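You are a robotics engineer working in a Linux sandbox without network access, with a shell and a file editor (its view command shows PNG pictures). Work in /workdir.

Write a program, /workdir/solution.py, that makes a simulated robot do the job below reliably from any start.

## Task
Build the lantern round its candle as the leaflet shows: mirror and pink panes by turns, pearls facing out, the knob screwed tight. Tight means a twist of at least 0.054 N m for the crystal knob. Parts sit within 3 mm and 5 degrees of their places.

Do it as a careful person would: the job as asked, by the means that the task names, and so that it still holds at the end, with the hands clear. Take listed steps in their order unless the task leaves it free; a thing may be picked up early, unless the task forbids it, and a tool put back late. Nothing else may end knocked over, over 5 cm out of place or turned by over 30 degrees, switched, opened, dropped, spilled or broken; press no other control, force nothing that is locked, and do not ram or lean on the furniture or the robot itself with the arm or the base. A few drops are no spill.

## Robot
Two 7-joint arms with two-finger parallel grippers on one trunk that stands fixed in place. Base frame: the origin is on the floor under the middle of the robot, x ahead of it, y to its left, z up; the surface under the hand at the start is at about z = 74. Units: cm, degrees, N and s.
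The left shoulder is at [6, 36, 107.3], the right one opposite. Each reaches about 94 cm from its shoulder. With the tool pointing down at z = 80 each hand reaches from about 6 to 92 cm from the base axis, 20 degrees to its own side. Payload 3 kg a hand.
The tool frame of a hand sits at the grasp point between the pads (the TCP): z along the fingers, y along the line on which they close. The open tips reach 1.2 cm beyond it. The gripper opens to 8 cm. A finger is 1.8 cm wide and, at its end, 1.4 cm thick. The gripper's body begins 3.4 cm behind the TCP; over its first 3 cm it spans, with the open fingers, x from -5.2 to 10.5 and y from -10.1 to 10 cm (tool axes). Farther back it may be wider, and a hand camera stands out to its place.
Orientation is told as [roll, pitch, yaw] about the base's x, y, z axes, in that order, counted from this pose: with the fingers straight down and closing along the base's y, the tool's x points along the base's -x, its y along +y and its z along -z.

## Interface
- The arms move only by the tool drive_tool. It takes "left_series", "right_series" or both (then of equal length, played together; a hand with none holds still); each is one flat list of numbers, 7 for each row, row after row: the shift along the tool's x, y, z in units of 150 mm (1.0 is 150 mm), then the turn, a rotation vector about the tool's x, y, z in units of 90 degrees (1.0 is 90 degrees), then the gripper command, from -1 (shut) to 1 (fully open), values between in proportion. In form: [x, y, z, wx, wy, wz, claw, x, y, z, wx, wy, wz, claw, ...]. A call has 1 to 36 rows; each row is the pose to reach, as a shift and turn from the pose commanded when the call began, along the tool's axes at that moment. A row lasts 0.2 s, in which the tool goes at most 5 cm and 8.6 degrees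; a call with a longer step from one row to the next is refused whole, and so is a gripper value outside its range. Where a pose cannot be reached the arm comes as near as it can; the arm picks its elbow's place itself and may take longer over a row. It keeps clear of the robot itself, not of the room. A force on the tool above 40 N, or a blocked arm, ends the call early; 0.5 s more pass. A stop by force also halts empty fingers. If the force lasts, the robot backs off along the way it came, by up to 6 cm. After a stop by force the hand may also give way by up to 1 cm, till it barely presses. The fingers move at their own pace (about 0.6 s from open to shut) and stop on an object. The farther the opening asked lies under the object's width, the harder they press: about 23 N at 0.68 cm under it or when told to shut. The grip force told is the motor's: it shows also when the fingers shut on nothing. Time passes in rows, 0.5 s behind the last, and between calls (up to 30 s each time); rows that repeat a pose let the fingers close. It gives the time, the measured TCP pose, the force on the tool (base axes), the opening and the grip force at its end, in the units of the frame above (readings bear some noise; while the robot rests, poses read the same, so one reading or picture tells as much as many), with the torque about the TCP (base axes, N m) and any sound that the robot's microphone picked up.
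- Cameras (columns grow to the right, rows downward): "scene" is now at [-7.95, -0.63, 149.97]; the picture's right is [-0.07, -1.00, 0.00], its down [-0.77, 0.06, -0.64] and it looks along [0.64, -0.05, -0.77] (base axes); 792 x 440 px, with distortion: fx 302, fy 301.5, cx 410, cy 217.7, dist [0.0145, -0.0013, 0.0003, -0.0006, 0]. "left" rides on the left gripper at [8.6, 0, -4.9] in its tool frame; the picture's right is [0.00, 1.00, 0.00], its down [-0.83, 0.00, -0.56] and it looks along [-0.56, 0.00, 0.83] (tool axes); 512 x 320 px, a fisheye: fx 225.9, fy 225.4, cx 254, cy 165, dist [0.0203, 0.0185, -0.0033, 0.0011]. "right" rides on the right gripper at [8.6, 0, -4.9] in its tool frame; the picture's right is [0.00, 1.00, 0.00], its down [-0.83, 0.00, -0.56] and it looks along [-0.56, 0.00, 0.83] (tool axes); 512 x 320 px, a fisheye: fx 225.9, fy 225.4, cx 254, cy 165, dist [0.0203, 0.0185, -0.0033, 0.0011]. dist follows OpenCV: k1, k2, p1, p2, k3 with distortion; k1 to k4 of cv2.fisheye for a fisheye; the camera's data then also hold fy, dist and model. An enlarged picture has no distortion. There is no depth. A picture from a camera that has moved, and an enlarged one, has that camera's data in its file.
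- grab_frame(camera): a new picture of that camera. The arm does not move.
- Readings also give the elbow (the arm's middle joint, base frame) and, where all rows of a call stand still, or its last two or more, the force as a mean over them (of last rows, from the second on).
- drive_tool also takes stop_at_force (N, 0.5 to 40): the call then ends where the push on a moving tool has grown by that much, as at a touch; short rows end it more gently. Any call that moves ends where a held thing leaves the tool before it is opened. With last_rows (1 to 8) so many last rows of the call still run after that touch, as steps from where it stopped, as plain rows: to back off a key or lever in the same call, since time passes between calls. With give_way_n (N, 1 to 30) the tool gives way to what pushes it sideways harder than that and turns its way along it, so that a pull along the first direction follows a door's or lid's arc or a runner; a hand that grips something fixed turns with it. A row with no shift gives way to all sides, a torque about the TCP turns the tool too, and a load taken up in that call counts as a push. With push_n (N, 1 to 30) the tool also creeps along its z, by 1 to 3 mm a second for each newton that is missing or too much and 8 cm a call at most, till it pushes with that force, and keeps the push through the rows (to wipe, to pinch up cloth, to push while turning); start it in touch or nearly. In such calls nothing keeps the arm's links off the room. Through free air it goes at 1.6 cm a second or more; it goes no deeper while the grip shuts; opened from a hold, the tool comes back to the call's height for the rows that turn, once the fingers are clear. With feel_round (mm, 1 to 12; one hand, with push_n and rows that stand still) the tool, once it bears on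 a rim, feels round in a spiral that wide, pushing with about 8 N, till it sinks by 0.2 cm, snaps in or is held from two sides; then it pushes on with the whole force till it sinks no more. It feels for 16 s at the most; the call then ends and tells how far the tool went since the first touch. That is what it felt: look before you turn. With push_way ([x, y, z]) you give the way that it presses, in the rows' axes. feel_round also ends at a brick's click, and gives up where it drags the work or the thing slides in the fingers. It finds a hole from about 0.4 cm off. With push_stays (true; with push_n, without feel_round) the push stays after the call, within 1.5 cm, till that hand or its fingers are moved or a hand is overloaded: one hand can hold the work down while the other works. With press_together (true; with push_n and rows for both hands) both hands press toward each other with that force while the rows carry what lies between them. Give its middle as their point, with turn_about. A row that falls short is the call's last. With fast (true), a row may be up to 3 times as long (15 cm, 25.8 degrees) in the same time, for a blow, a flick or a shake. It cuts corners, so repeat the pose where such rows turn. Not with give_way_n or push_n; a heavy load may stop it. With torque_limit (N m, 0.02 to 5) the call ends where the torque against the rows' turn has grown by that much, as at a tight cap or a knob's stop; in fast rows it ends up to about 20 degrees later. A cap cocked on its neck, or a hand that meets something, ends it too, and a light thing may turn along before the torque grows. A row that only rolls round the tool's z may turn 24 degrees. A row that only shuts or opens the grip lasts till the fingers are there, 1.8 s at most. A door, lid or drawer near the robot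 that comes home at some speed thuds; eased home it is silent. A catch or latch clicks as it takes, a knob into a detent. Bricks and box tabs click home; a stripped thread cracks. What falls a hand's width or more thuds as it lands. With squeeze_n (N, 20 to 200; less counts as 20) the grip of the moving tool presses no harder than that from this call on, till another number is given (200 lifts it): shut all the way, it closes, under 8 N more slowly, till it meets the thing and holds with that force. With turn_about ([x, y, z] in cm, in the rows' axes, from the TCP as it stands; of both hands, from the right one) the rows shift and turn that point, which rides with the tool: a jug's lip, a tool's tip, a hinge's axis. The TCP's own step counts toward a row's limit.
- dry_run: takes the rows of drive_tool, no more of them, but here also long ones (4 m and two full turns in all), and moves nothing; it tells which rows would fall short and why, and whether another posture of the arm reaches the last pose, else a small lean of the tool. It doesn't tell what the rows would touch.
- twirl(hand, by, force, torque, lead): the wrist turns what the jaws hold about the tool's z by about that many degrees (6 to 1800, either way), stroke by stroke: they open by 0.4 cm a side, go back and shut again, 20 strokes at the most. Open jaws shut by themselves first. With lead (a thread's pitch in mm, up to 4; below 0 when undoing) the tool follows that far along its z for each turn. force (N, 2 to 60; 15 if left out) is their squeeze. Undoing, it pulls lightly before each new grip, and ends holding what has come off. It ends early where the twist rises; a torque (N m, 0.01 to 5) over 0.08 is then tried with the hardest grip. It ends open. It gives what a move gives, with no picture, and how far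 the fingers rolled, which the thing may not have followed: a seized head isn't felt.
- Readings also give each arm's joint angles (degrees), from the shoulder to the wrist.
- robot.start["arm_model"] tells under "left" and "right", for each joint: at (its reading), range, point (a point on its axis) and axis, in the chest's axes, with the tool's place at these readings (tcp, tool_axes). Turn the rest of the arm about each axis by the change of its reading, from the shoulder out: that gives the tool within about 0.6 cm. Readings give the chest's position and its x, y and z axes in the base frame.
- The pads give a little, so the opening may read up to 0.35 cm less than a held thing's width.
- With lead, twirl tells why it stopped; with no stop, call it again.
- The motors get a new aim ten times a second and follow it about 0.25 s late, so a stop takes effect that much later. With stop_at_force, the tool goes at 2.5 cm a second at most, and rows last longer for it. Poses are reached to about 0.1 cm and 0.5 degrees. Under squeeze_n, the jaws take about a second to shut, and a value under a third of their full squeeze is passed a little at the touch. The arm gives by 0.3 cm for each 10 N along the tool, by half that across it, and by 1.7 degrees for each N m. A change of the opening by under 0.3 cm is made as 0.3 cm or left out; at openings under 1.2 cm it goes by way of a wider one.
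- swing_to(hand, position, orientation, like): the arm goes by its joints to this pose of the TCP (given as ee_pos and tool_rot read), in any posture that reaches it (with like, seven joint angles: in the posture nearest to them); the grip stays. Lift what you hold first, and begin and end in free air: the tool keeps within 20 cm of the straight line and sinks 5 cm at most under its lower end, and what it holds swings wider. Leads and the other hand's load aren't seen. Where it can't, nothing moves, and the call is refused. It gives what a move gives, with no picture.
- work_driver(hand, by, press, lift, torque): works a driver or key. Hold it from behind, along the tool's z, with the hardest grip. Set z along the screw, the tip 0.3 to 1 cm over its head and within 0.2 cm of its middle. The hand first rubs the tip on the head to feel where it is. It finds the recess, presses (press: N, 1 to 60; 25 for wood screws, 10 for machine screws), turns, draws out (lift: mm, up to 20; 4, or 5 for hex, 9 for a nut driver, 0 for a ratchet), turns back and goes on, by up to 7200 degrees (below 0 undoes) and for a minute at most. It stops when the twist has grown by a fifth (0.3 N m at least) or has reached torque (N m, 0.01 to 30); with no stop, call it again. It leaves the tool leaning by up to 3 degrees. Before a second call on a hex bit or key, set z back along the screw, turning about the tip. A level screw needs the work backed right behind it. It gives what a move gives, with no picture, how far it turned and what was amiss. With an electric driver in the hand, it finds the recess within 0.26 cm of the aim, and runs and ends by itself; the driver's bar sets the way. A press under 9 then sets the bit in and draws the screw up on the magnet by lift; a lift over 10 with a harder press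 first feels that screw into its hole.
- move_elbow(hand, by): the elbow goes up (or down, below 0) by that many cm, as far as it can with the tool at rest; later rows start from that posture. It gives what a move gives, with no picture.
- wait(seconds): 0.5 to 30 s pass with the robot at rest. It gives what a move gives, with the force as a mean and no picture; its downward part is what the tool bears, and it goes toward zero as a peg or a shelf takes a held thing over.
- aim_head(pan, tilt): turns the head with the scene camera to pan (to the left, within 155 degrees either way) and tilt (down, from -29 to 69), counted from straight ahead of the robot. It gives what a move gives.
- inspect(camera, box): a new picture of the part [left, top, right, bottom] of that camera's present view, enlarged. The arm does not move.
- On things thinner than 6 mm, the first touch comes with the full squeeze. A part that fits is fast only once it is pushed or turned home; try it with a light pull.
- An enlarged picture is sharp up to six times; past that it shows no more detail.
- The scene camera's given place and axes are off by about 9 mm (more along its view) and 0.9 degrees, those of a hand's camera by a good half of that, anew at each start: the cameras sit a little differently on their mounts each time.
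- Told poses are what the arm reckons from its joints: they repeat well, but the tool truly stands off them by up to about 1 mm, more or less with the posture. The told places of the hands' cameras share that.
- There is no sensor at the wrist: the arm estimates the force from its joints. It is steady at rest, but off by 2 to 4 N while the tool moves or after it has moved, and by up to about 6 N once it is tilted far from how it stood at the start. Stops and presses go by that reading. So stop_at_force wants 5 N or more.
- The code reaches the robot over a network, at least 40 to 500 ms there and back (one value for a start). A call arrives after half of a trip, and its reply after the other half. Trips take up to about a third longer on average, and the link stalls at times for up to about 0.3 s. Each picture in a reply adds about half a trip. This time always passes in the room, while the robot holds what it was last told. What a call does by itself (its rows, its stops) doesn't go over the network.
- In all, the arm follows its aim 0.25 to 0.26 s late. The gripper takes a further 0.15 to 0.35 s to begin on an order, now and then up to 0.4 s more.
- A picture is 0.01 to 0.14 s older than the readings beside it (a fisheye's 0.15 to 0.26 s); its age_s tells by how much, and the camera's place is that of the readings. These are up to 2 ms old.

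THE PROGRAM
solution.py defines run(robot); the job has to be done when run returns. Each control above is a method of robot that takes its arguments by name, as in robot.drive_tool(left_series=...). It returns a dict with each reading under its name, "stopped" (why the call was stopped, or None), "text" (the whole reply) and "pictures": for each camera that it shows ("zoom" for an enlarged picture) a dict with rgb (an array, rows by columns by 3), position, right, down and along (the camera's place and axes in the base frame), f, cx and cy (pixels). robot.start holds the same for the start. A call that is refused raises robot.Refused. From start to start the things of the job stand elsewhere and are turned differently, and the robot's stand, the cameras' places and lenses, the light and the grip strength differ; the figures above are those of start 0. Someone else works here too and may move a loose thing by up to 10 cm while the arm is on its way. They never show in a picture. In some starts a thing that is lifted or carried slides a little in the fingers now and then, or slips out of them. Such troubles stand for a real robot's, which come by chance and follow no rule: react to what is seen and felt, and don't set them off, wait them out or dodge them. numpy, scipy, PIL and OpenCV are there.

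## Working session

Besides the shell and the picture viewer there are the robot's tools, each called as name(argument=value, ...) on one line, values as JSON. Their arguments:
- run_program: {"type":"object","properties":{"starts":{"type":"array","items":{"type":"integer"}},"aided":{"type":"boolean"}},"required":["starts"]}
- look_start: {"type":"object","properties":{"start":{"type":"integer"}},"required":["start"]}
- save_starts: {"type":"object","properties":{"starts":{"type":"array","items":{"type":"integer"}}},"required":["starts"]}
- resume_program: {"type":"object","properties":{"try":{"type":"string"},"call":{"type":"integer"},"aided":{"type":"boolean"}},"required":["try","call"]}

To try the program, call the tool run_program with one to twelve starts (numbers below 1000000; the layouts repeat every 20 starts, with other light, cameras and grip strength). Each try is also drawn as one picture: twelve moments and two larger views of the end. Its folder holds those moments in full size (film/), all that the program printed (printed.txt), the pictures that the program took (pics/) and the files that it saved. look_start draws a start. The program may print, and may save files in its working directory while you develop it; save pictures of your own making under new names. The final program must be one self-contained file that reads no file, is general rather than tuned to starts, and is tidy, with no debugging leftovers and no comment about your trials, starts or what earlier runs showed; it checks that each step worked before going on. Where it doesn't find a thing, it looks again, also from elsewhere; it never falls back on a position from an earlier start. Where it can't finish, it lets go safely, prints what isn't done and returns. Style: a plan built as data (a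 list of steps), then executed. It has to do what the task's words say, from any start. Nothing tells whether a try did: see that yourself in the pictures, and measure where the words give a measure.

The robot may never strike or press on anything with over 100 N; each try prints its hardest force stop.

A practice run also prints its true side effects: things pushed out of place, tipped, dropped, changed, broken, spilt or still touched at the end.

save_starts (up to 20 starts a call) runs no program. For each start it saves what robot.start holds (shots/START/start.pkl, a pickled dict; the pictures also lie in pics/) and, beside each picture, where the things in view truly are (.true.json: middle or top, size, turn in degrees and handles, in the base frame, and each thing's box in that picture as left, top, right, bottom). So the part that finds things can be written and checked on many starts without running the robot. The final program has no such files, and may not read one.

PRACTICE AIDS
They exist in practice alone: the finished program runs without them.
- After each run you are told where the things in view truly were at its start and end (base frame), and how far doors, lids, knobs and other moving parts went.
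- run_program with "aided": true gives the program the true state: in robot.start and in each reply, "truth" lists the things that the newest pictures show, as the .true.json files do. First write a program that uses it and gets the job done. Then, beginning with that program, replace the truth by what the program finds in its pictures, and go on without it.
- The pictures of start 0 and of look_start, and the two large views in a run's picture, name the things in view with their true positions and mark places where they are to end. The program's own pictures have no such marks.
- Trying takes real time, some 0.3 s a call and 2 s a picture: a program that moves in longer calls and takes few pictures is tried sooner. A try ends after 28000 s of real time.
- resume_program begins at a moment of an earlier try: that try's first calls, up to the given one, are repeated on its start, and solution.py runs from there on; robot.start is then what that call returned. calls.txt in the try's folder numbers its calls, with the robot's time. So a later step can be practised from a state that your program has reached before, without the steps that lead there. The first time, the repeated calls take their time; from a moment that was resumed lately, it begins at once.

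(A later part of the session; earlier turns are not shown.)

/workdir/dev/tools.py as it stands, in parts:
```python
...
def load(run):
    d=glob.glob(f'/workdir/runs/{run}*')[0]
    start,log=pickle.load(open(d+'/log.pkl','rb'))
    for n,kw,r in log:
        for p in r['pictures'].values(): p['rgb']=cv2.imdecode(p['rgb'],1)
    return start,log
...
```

View /workdir/m.png

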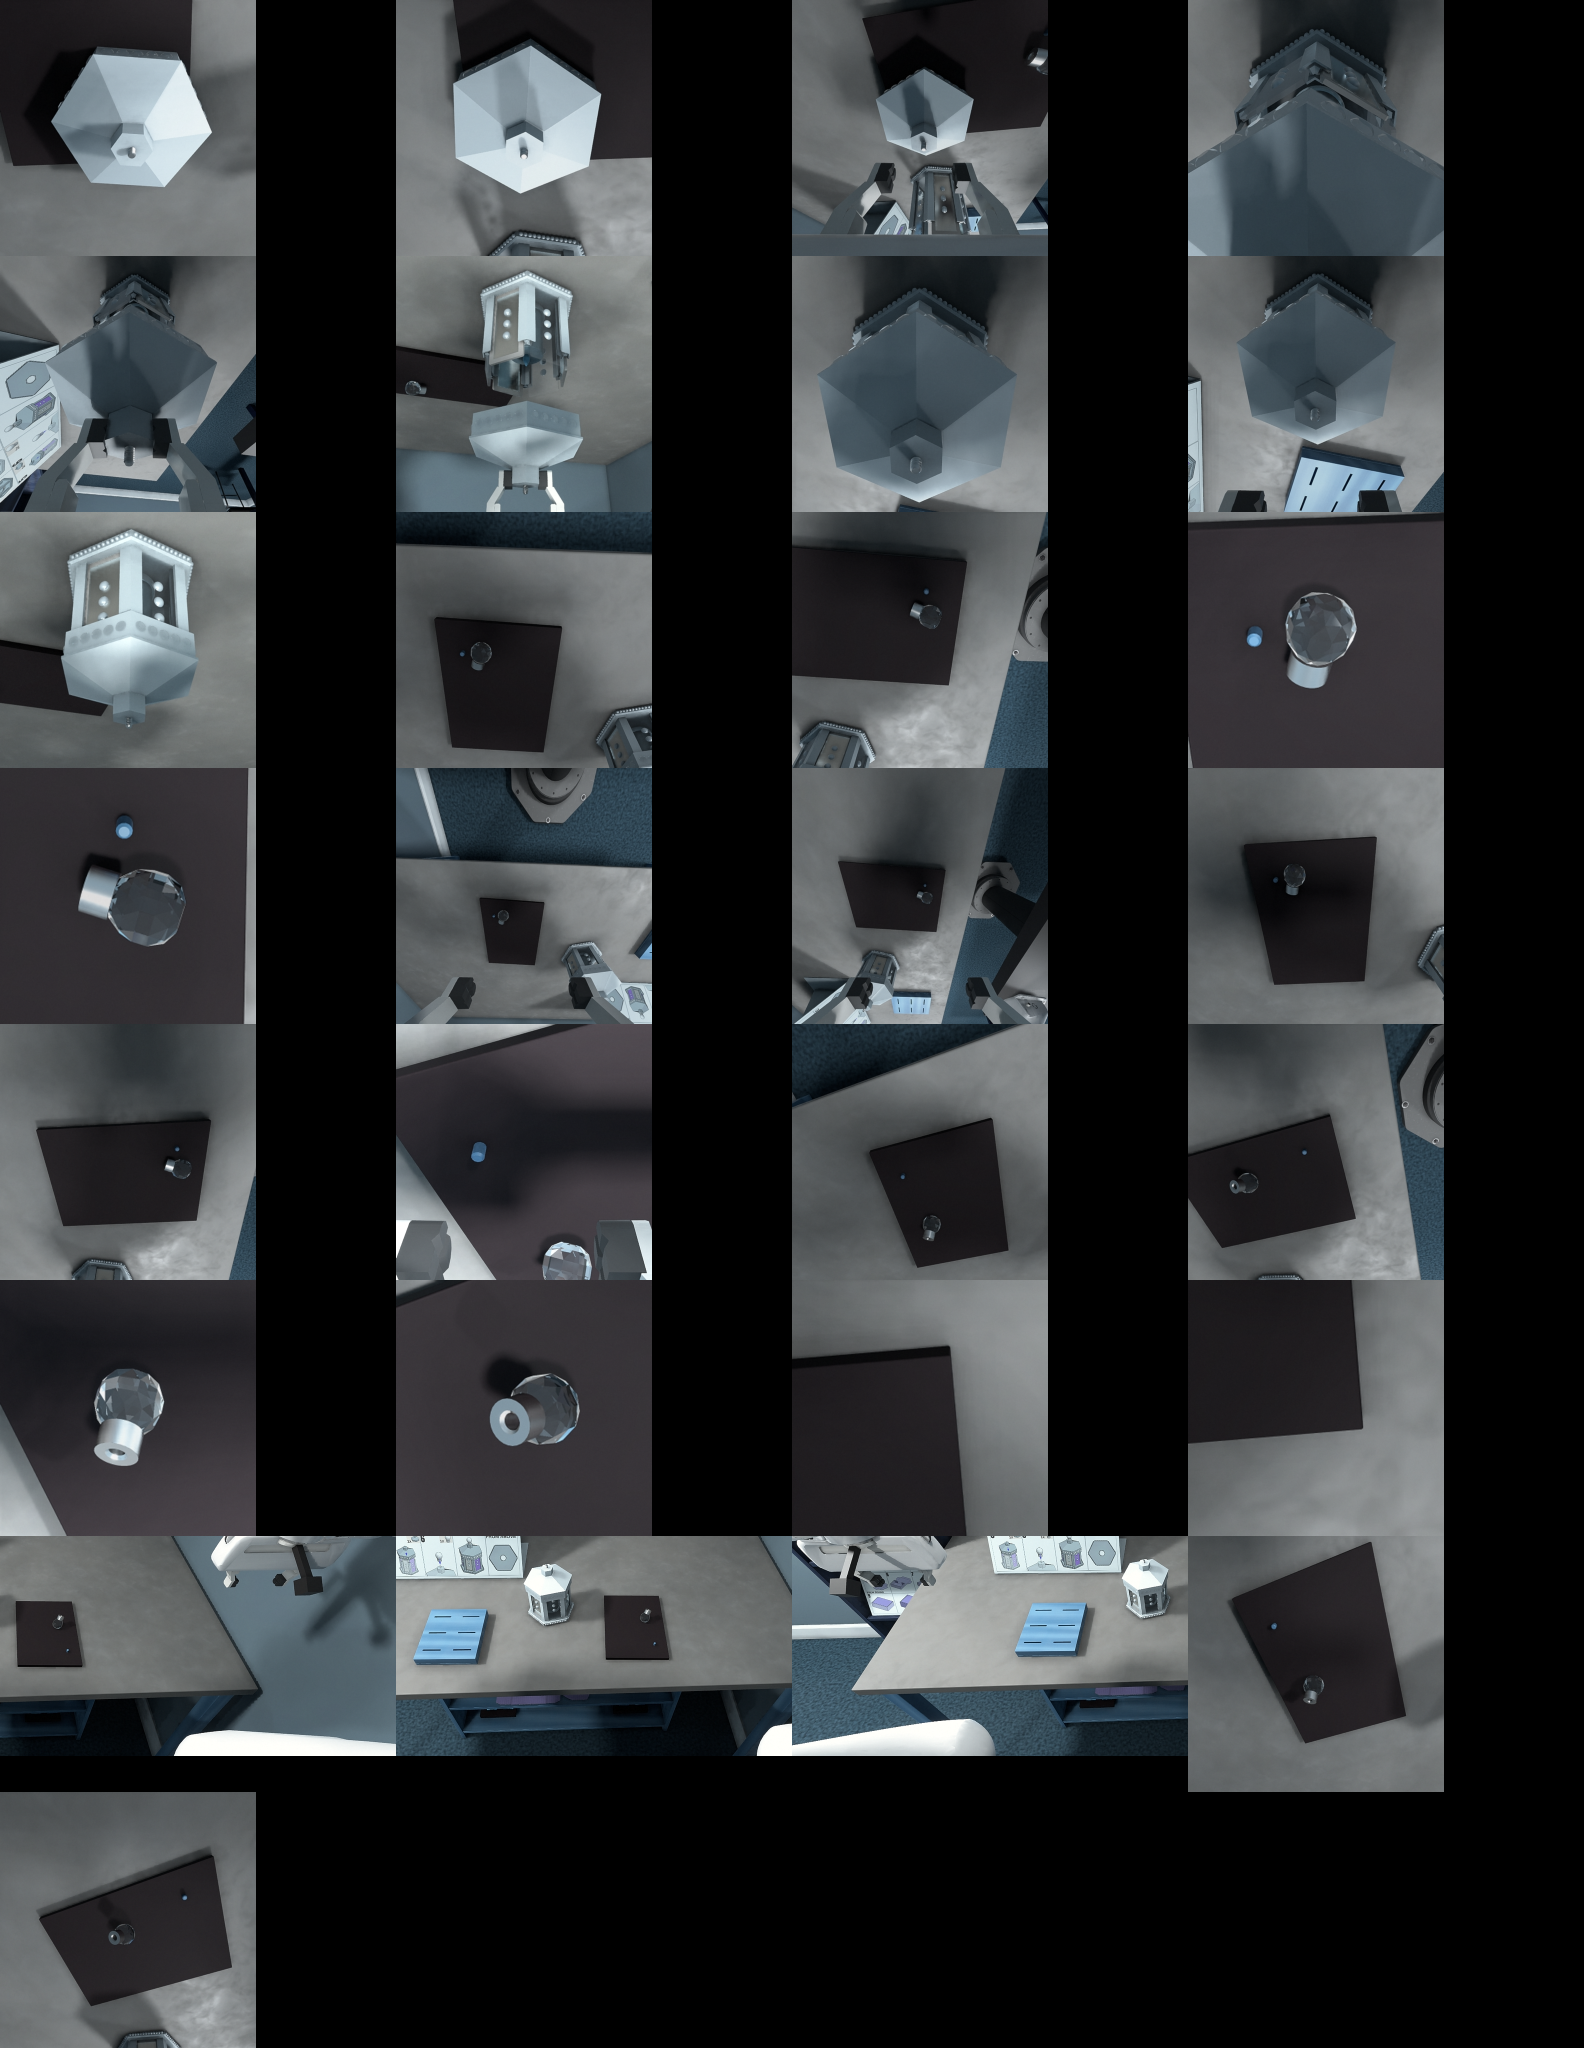

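```bash
cd /workdir; cat dev/trace.py | head -80; cat src/1_geometry.py | sed -n 1,146p
```

```text
# ================= development trace
_TRACE, _DEPTH = [], [0]
def _plain(o):
    if isinstance(o, View): return dict(t='View', n=o.n, error=o.camera.error.copy(), doubt=o.camera.doubt, name=o.camera.name, screens=o.screens)
    if isinstance(o, Part): return dict(t='Part', kind=o.kind, pose=o.pose.copy(), doubt=o.doubt, riders=_plain(o.riders), share=o.share, count=o.count)
    if isinstance(o, Camera): return dict(t='Camera', name=o.name, error=o.error.copy())
    if isinstance(o, (list, tuple)): return type(o)(_plain(x) for x in o)
    return o
_vi = View.__init__
def _view_init(self, *a, **k):
    _vi(self, *a, **k); self.n = PROXY.n
View.__init__ = _view_init
_NAMES = {'mat': 'roof stand', 'frame': 'lantern frame', 'stand': 'pane stand', 'candle': 'pillar candle', 'roof': 'lantern roof', 'knob': 'crystal knob', 'mirror pane': 'mirror pane', 'pink pane': 'pink pane', 'fallen candle': 'pillar candle', 'fallen mirror pane': 'mirror pane', 'fallen pink pane': 'pink pane'}
_MID = {'mat': (0, 0, 0.9), 'frame': (0, 0, 5), 'stand': (0, 0, 1.3), 'candle': (0, 0, 0.775), 'fallen candle': (0, 0, 0.775), 'fallen mirror pane': (0, 0, 0), 'fallen pink pane': (0, 0, 0), 'roof': (0, 0, 1.05), 'knob': (0, 0, -0.49), 'mirror pane': (0, -0.19, 0), 'pink pane': (0, -0.19, 0)}
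def _err(p, truth):
    c = [o for o in truth or () if o['name'] == _NAMES[p.kind]]
    if not c: return None
    m = carry(p.pose, _MID[p.kind]); o = min(c, key=lambda o: np.linalg.norm(m - o['centre']))
    yaw = heading(p.pose[:, 0]) - o['yaw']
    if p.kind == 'knob': yaw = heading(p.pose[:, 2]) - o['yaw'] - 180 if o['tilt'] > 45 else 0
    yaw = 0 if 'candle' in p.kind else wrap(yaw, {'frame': 60, 'roof': 60, 'stand': 180, 'mat': 180}.get(p.kind, 360))
    return m - o['centre'], yaw, tilt_of(p.pose), o['tilt']
def _say(p):
    if p is None: return 'None'
    s = f'{p.kind} {p.share:.2f}/{p.count}'
    e = _err(p, PROXY.truth)
    return s + (f' err {e[0][0]:.2f} {e[0][1]:.2f} {e[0][2]:.2f} yaw {e[1]:.1f} tilt {e[2]:.1f}/{e[3]}' if e else f' at {p.place}')
def _traced(name):
    f = globals()[name]
    def g(*a, **k):
        if _DEPTH[0]: return f(*a, **k)
        args = _plain(a); _DEPTH[0] += 1; t0 = _time.process_time()
        try: r = f(*a, **k)
        finally: _DEPTH[0] -= 1
        _TRACE.append((name, PROXY.n, args, _plain(r)))
        if name == 'scan': text = a[1] + ' ' + ' '.join(f'{s:.2f}@{p[0, 3]:.0f},{p[1, 3]:.0f}' for s, p in sorted(r, key=lambda i: -i[0])[:3])
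        elif name == 'read_slot': text = f'{a[2]} ' + (_say(r.carried(a[1].pose)) if r else 'empty')
        elif name == 'measure_camera': text = f'{six_of(r[0])} {_say(Part("frame", r[1]))} discord {r[2]:.1f}'
        else: text = ' | '.join(_say(p) for p in (r if isinstance(r, list) else [r]))
        print(f'   [{PROXY.n}] {name} {_time.process_time() - t0:.1f}s: {text}')
        return r
    globals()[name] = g
for _n in ('scan', 'identify', 'home_in', 'fit_pair', 'read_slot', 'measure_camera'): _traced(_n)
_feel = Hand.feel
def _feel2(self, goal, enough, **k):
    n = PROXY.n; r = _feel(self, goal, enough, **k)
    print(f'   [{PROXY.n}] feel {self.side} x{PROXY.n - n} short {r:.2f} (enough {enough:.2f}) at {place_of(self.tool)} t {self.link.readings["time_s"]}'); return r
Hand.feel = _feel2
"""Build the mirror lantern: candle, three mirror panes, three pink panes, roof, knob.

Parts are found by fitting edge models to enlarged pictures. One hand carries a part while the
other hand's camera checks how it hangs in the fingers and where it has to go.
Units: cm, degrees, N. Poses are 4 x 4 matrices in the base frame.
"""
from contextlib import suppress
from copy import copy
from dataclasses import dataclass, replace
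from functools import cached_property
from itertools import product

import cv2
import numpy as np
from scipy.optimize import least_squares
from scipy.spatial.transform import Rotation

# ------------------------------------------------------------------ geometry

X, Y, Z = np.eye(3)
TAN30 = np.tan(np.pi / 6)
STAR = np.array([way / np.linalg.norm(way) for way in product((-1, 0, 1), repeat=3) if any(way)])


def shift(x=0.0, y=0.0, z=0.0):
    matrix = np.eye(4)
    matrix[:3, 3] = x, y, z
    return matrix


def turn(x=0.0, y=0.0, z=0.0):
    """The turn by a rotation vector in degrees."""
    matrix = np.eye(4)
    matrix[:3, :3] = Rotation.from_rotvec([x, y, z], degrees=True).as_matrix()
    return matrix


def nudge(six):
    return shift(*six[:3]) @ turn(*six[3:])


def six_of(pose):
    return np.r_[pose[:3, 3], Rotation.from_matrix(pose[:3, :3]).as_rotvec(degrees=True)]


def between(first, second):
    """The second pose as seen from the first."""
    return np.linalg.solve(first, second)


def carry(pose, points):
    return np.asarray(points, float) @ pose[:3, :3].T + pose[:3, 3]


def place_of(pose):
    return pose[:3, 3].copy()


def placed(pose, place):
    moved = pose.copy()
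    moved[:3, 3] = place
    return moved


def lifted(pose, height):
    return placed(pose, [*pose[:2, 3], height])


def heading(vector):
    return np.degrees(np.arctan2(vector[1], vector[0]))


def toward(angle):
    return turn(z=angle)[:3, 0]


def tilt_of(pose):
    return np.degrees(np.arccos(np.clip(pose[2, 2], -1, 1)))


def wrap(angle, period=360.0):
    return (angle + period / 2) % period - period / 2


def unit(vector):
    return vector / (np.linalg.norm(vector, axis=-1, keepdims=True) + 1e-12)


def grid(reach, cell):
    """Offsets out to a reach along x, y and z, one to a cell."""
    steps = [np.arange(-round(side / cell), round(side / cell) + 1) * cell for side in reach]
    return np.stack(np.meshgrid(*steps), -1).reshape(-1, 3)


def apart(first, second):
    """The distance between two poses and the angle between their z axes."""
    return np.linalg.norm(place_of(first) - place_of(second)), tilt_of(between(first, second))


def span(first, second):
    """The distance between two places as seen from above."""
    return np.linalg.norm((np.asarray(first) - second)[..., :2], axis=-1)


def prism(outline, low, high):
    """A convex upright solid as rows of outward planes (normal, offset)."""
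    outline = np.array(outline, float)[:, :2]
    sides = np.roll(outline, -1, 0) - outline
    normals = unit(np.c_[sides[:, 1], -sides[:, 0]])
    normals *= np.sign(((outline - outline.mean(0)) * normals).sum(1))[:, None]
    walls = np.c_[normals, np.zeros(len(outline)), (normals * outline).sum(1)]
    return np.r_[walls, [[0, 0, 1, high], [0, 0, -1, -low]]]


def block(x0, x1, y0, y1, z0, z1):
    return prism([(x0, y0), (x1, y0), (x1, y1), (x0, y1)], z0, z1)


def fill(x0, x1, y0, y1, z0, z1):
    """Points all through a box, its corners among them."""
    sides = [np.linspace(low, high, 2 + int((high - low) / 1.2)) for low, high in ((x0, x1), (y0, y1), (z0, z1))]
    return np.stack(np.meshgrid(*sides), -1).reshape(-1, 3)


def room(pose, boxes, points):
    """How near the nearest of some points comes to some boxes in a pose's frame; below 0 inside them."""
    points, boxes = carry(np.linalg.inv(pose), points)[:, None], np.array(boxes)
    return np.maximum(boxes[:, ::2] - points, points - boxes[:, 1::2]).max(2).min(initial=np.inf)


def carry_solids(pose, solids):
    turned = [planes[:, :3] @ pose[:3, :3].T for planes in solids]
    return [np.c_[normals, planes[:, 3] + normals @ pose[:3, 3]] for normals, planes in zip(turned, solids)]


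def hidden(points, eye, solids):
    """Which points have a solid between themselves and the eye."""
    found = np.zeros(len(points), bool)
    for planes in solids:
        room = planes[:, 3] - 0.03 - points @ planes[:, :3].T
        rate = (eye - points) @ planes[:, :3].T
        cut = room / np.where(np.abs(rate) < 1e-9, 1e-9, rate)
        found |= np.where(rate < 0, cut, 0).max(1) < np.where(rate >= 0, cut, 1).min(1)
    return found
```

```bash
cd /workdir; cat src/4_robot.py; cat dev/x_drop.py; cat dev/x_resume.py
```

```text
# ------------------------------------------------------------------ the robot

FINGERS_DOWN = np.diag([-1.0, 1.0, -1.0, 1.0])
WRIST_MIDDLE, WRIST_RANGE = -45.0, 164.0        # of the last joint
HAND_LENGTH, WRIST_OFFSET = 21.0, 8.8           # from the TCP back to the last joint, and on to the wrist
ARM_REACH = 72.0        # from the shoulder to the wrist
LIMB = 40.0             # about, from the shoulder or the last joint to the line of the forearm at the elbow
FULL_OPENING = 8.0
TOUCH = 7.0             # the force at which a feeling move stops


class Trouble(Exception):
    """A step did not work; the text tells what is amiss."""


class Blocked(Trouble):
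    """Trying again is of no use while things stand as they do."""


def tool_at(place, yaw, pitch=0.0):
    """Fingers down; with a pitch above 0 they lean toward the hand's camera."""
    return shift(*place) @ turn(z=yaw) @ turn(y=pitch) @ FINGERS_DOWN


def yaw_and_lean(tool):
    """A tool's turn as a yaw, followed by a lean about a level axis."""
    rotation = tool @ FINGERS_DOWN
    yaw = np.degrees(np.arctan2(rotation[1, 0] - rotation[0, 1], rotation[0, 0] + rotation[1, 1]))
    return yaw, six_of(turn(z=-yaw) @ rotation)[3:]


class Link:
    """The robot with its newest readings."""

    def __init__(self, robot):
        self.robot, self.readings = robot, robot.start

    def call(self, name, **arguments):
        try:
            reply = getattr(self.robot, name)(**arguments)
        except self.robot.Refused as refusal:
            raise Trouble(f"{name} was refused: {refusal}") from refusal
        if "left_ee_pos" in reply:
            self.readings = reply
        return reply


class Hand:
    def __init__(self, link, side):
        self.link, self.side = link, side
        self.sign = 1 if side == "left" else -1
        self.camera = Camera(side, link.readings["pictures"][side])
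        self.mount = between(self.tool, camera_pose(self.camera.lens))
        self.shoulder = np.add(link.readings["chest position"], link.readings["arm_model"][side]["point"][0])
        self.aim, self.gap, self.posture = self.tool, FULL_OPENING, self.reading("joint angles")
        self.home = tool_at((42, self.sign * 50, TABLE + 34), 0)
        self.load = None            # the part in the fingers, with its pose in the tool frame
        self.grasp = None           # the way in which that part is held
        self.source = None          # the tool's pose when it took that part
        self.missed = []            # the poses that the arm has failed to reach

    def reading(self, name):
        return self.link.readings[f"{self.side}_{name}"]

    @property
    def tool(self):
        pose = shift(*self.reading("ee_pos"))
        pose[:3, :3] = Rotation.from_euler("xyz", self.reading("tool_rot"), degrees=True).as_matrix()
        return pose @ FINGERS_DOWN

    @property
    def opening(self):
        return self.reading("opening")

    def solids(self):
        return carry_solids(self.tool, [block(*box) for box in (*PALM, *finger_boxes(self.opening))])

    def skin(self):
        return carry(self.tool, np.vstack([fill(*box) for box in (*HAND_BODY, *finger_boxes(self.opening))]))

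    def easy_yaw(self, place):
        """The yaw at which the wrist stands in the middle of its range."""
        return heading(np.asarray(place) - self.shoulder) + self.sign * WRIST_MIDDLE

    def elbow(self, tool):
        """About where the elbow stands for a pose, in the tool's frame."""
        arm = carry(tool, -HAND_LENGTH * Z) - self.shoulder
        rise = np.sqrt(max(0, LIMB ** 2 - arm @ arm / 4)) * unit(np.cross(np.cross(arm, Z), arm))
        return carry(np.linalg.inv(tool), self.shoulder + arm / 2 + rise)

    def strain(self, tool):
        """How far a pose turns the wrist from the middle of its range."""
        return abs(wrap(self.sign * heading(self.elbow(tool)) - WRIST_MIDDLE))

    def stretch(self, tool):
        """How far a pose lies beyond the arm's reach; below 0 within it."""
        x, y, z = carry(np.linalg.inv(tool), self.shoulder)
        return np.hypot(np.hypot(x, y) - WRIST_OFFSET, z + HAND_LENGTH) - ARM_REACH

    def has_missed(self, tool):
        """Whether the arm has failed to reach this pose, or its like at another height."""
        return any(span(place_of(pose), place_of(tool)) < 3 and np.linalg.norm(six_of(between(pose, tool))[3:]) < 35
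                   for pose in self.missed)

    def path(self, goal, pace):
        """Poses from the present aim to a goal, the wrist turning the way that its range allows."""
        (yaw0, lean0), (yaw1, lean1) = yaw_and_lean(self.aim), yaw_and_lean(goal)
        start, end = place_of(self.aim), place_of(goal)
        easy = self.easy_yaw(start)
        now = easy + self.sign * (self.reading("joint angles")[6] - WRIST_MIDDLE)
        yaw0 = now + wrap(yaw0 - now)
        if abs(wrap(yaw1 - yaw0)) < 10 and span(start, end) < 5:
            yaw1 = yaw0 + wrap(yaw1 - yaw0)
        else:
            yaw1 = self.easy_yaw(end) + wrap(yaw1 - self.easy_yaw(end))
        angle = abs(yaw1 - yaw0) + np.linalg.norm(lean1 - lean0)
        count = int(np.ceil(max(np.linalg.norm(end - start) / pace, angle / min(8, 4 * pace), 1)))
        return [shift(*start + share * (end - start)) @ turn(z=yaw0 + share * (yaw1 - yaw0))
                @ turn(*lean0 + share * (lean1 - lean0)) @ FINGERS_DOWN
                for share in np.arange(1, count + 1) / count]

    def series(self, poses):
        claw = 2 * self.gap / FULL_OPENING - 1
        rows = [(*six_of(between(self.aim, pose)) / (15, 15, 15, 90, 90, 90), claw) for pose in poses]
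        return {f"{self.side}_series": [float(number) for row in rows for number in row]}

    def drive(self, poses, **options):
        """Play poses as rows; returns the reply of the last call made."""
        while poses:
            count = next((k for k, pose in enumerate(poses)
                          if k == 36 or np.linalg.norm(six_of(between(self.aim, pose))[3:]) > 165), len(poses))
            reply = self.link.call("drive_tool", **self.series(poses[:count]), **options)
            self.aim, poses = poses[count - 1], poses[count:]
            miss = six_of(between(self.aim, self.tool))
            if reply["stopped"] or np.linalg.norm(miss[:3]) > 0.5 or np.linalg.norm(miss[3:]) > 1.5:
                self.aim = self.tool
            if reply["stopped"]:
                break
        return reply

    def move(self, goal, pace=4.0, rest=0, leeway=1.0):
        """Go straight to a goal through free air."""
        poses = self.path(goal, pace)
        reply = self.drive(poses + poses[-1:] * rest)
        self.aim = self.aim @ nudge(0.3 * six_of(between(self.aim, self.tool)))
        miss = six_of(between(goal, self.tool))
        if reply["stopped"] or np.linalg.norm(miss[:3]) > leeway or np.linalg.norm(miss[3:]) > 3 * leeway:
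            why = reply["stopped"] or "it is out of reach"
            self.missed += [] if reply["stopped"] else [goal]
            raise Trouble(f"the {self.side} hand did not get to {place_of(goal).round()}: {why}")

    def feel(self, goal, enough, pace=0.5):
        """Go toward a goal till the tool is near enough or bears on something; returns how far short it is."""
        short = np.inf
        for _ in range(5):
            self.drive(self.path(goal, pace), stop_at_force=TOUCH)
            before, short = short, np.linalg.norm(place_of(goal) - place_of(self.tool))
            if short < enough or before - short < 0.1:
                break
        return short

    def travel(self, goal, height, rest=0, leeway=1.0):
        """Rise to a safe height, cross over there and come down on the goal."""
        if self.aim[2, 3] < height - 0.5:
            self.move(lifted(self.aim, height), leeway=5)
        if goal[2, 3] < height - 0.5:
            self.move(lifted(goal, height), leeway=max(leeway, 2))
        self.move(goal, rest=rest, leeway=leeway)

    def unwind(self):
        """Where the upper arm or the forearm has rolled far round, swing the arm back to its first posture."""
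        if np.abs(self.reading("joint angles"))[[2, 4]].max() > 60:
            with suppress(Trouble):
                self.link.call("swing_to", hand=self.side, position=self.reading("ee_pos"),
                               orientation=self.reading("tool_rot"), like=self.posture)
            self.aim = self.tool

    def fingers(self, gap):
        """Set the opening; 0 grips as hard as the hand can."""
        self.gap = min(gap, FULL_OPENING)
        self.drive([self.aim] * 3)

    def viewpoint(self, target, distance, yaw, pitch=0.0, angle=26.0):
        """The tool pose whose camera sees a target at an angle from the fingers' direction.

        Where that would stretch or cramp the arm, the pose leans about the target toward the shoulder or away.
        """
        sight = np.array([-np.sin(np.radians(angle)), 0, np.cos(np.radians(angle))])
        pose = tool_at(np.zeros(3), yaw, pitch) @ shift(*-place_of(self.mount) - distance * sight)
        axis = unit(np.cross(Z, self.shoulder - target))
        poses = [shift(*target) @ turn(*lean * axis) @ pose for lean in sorted(range(-24, 25, 3), key=abs)]
        return min(poses, key=lambda pose: max(0, self.stretch(pose) + 2, -42 - self.stretch(pose)))

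    def look(self, points, screens):
        """An enlarged picture of some points, taken once the arm has come to rest."""
        for _ in range(5):
            before = self.tool
            self.link.call("wait", seconds=0.5)
            if np.abs(six_of(between(before, self.tool)) / np.repeat((0.025, 0.15), 3)).max() < 1:
                break
        box = self.camera.box(self.tool @ self.mount, points)
        picture = self.link.call("inspect", camera=self.side, box=box)["pictures"]["zoom"]
        return View(picture, self.camera, screens)




# ================= experiment: open the fingers on the usual way, once in each step, to practise the recovery
_insert, _perform, _PENDING = Job.insert, perform, [False]
def _insert2(job, hand, seats):
    if _PENDING[0]:
        _PENDING[0] = False
        rng = np.random.default_rng(int(abs(job.frame.place[0]) * 1000) + PROXY.n)
        goal = lifted(min((job.frame.pose @ seat @ np.linalg.inv(hand.load.pose) for seat in seats), key=hand.strain), job.cruise)
        if rng.random() < 0.75:
            hand.move(lifted(hand.aim, job.cruise), leeway=5); poses = hand.path(goal, 4.0); k = rng.integers(len(poses)); phase = 'cross'
        else:
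            poses = hand.path(lifted(hand.aim, job.cruise), 4.0); k = rng.integers(len(poses)); phase = 'rise'
        if hand.load.kind == 'candle':
            hand.move(lifted(hand.aim, job.cruise), leeway=5); poses = hand.path(goal, 4.0); k = 0; phase = 'early'
        n = len(poses); poses = (poses + poses[-1:] * 3)[:min(k + 4, 20)]; k = min(k, 16)
        rows = np.array(hand.series(poses)[hand.side + '_series']).reshape(-1, 7); rows[k:, 6] = (hand.opening + 0.9) / 4 - 1
        hand.link.call('drive_tool', **{hand.side + '_series': [float(x) for x in rows.ravel()]})
        hand.aim = hand.tool; hand.link.call('wait', seconds=1); hand.fingers(0)
        S = job.things.get('stand')
        print('DROP', phase, k, n, 'from', place_of(hand.tool), [(o['centre'], o['yaw'], o['tilt']) for o in PROXY.truth or () if o['name'] == _NAMES[hand.load.kind] and (o['tilt'] > 4 or 'pane' not in o['name'])])
        raise Trouble('let fall for practice')
    return _insert(job, hand, seats)
Job.insert = _insert2
def perform(job, step):
    _PENDING[0] = any(word in step.text for word in DROP) and step not in _DROPPED
    _DROPPED.append(step)
    return _perform(job, step)
_DROPPED = []
_perform2 = perform
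def perform(job, step):
    if not _perform2(job, replace(step, tries=3)):
        print('FAILED', step.text); job.give_up(); job.fitter = None
        if 'pane' in step.text: raise SystemError('stop here')
    return True
_places = Job.places_to_look
Job.places_to_look = lambda job, name: __import__('itertools').islice(_places(job, name), 3)
def run(robot):
    st = dict(robot.start); st['pictures'] = {c: robot.grab_frame(camera=c)['pictures'][c] for c in ('left', 'right')}
    st['arm_model'] = {'left': {'point': [[6, 36, 0]]}, 'right': {'point': [[6, -36, 0]]}}; st['chest position'] = [0, 0, 107.29]
    robot.start = st
    job = Job(robot); h = job.hands[1]; h.posture = [5.9, 6.7, 4.6, 110.5, -0.6, 62.8, 10.8]
    print(h.reading('joint angles'), h.reading('ee_pos'), h.reading('elbow'))
    h.travel(h.home, job.cruise, leeway=5)
    print(h.reading('joint angles'), h.reading('ee_pos'), h.reading('elbow'))
    job.park(h)
    print(h.reading('joint angles'), h.reading('ee_pos'), h.reading('elbow'), job.link.readings['text'][:300])
    mat = Part('mat', np.eye(4)); job.leads['mat'] = np.array([41.7, -32.7, 75])
    for hand in job.hands: hand.camera.doubt = 0
    print(job.examine('mat', job.leads['mat']), job.things)
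```

```bash
cd /workdir; cat > dev/knobrests.py <<'E'
import pickle,glob,collections,sys
C=collections.defaultdict(list)
for d in sorted(glob.glob('runs/*_start*')):
    try: start,log=pickle.load(open(d+'/log.pkl','rb'))
    except Exception as e: continue
    prev=None; cnt=0
    for n,kw,r in log:
        for o in r.get('truth') or ():
            if o['name']=='crystal knob' and o['centre'][2]<78.2:
                key=(round(o['tilt']),round(o['centre'][2],1),round(o['centre'][0]),round(o['centre'][1]))
                if key==prev:
                    cnt+=1
                    if cnt==2: C[key[:2]].append(d[5:])
                else: cnt=0
                prev=key
for k in sorted(C): print(k,len(C[k]),sorted(set(C[k]))[:6])
E
python3 dev/knobrests.py; grep -h "knob" runs/026_start126/printed.txt | head
```

```text
(0, 75.8) 1 ['022_start99']
(0, 76.8) 92 ['007_start11', '007_start16', '007_start5', '008_start9', '009_start9', '012_start20']
(80, 75.2) 3 ['017_start81', '022_start101', '022_start95']
(80, 76.2) 140 ['007_start12', '007_start4', '007_start7', '012_start20', '012_start21', '012_start22']
(146, 76.9) 1 ['026_start126']
(180, 75.8) 1 ['022_start97']
```

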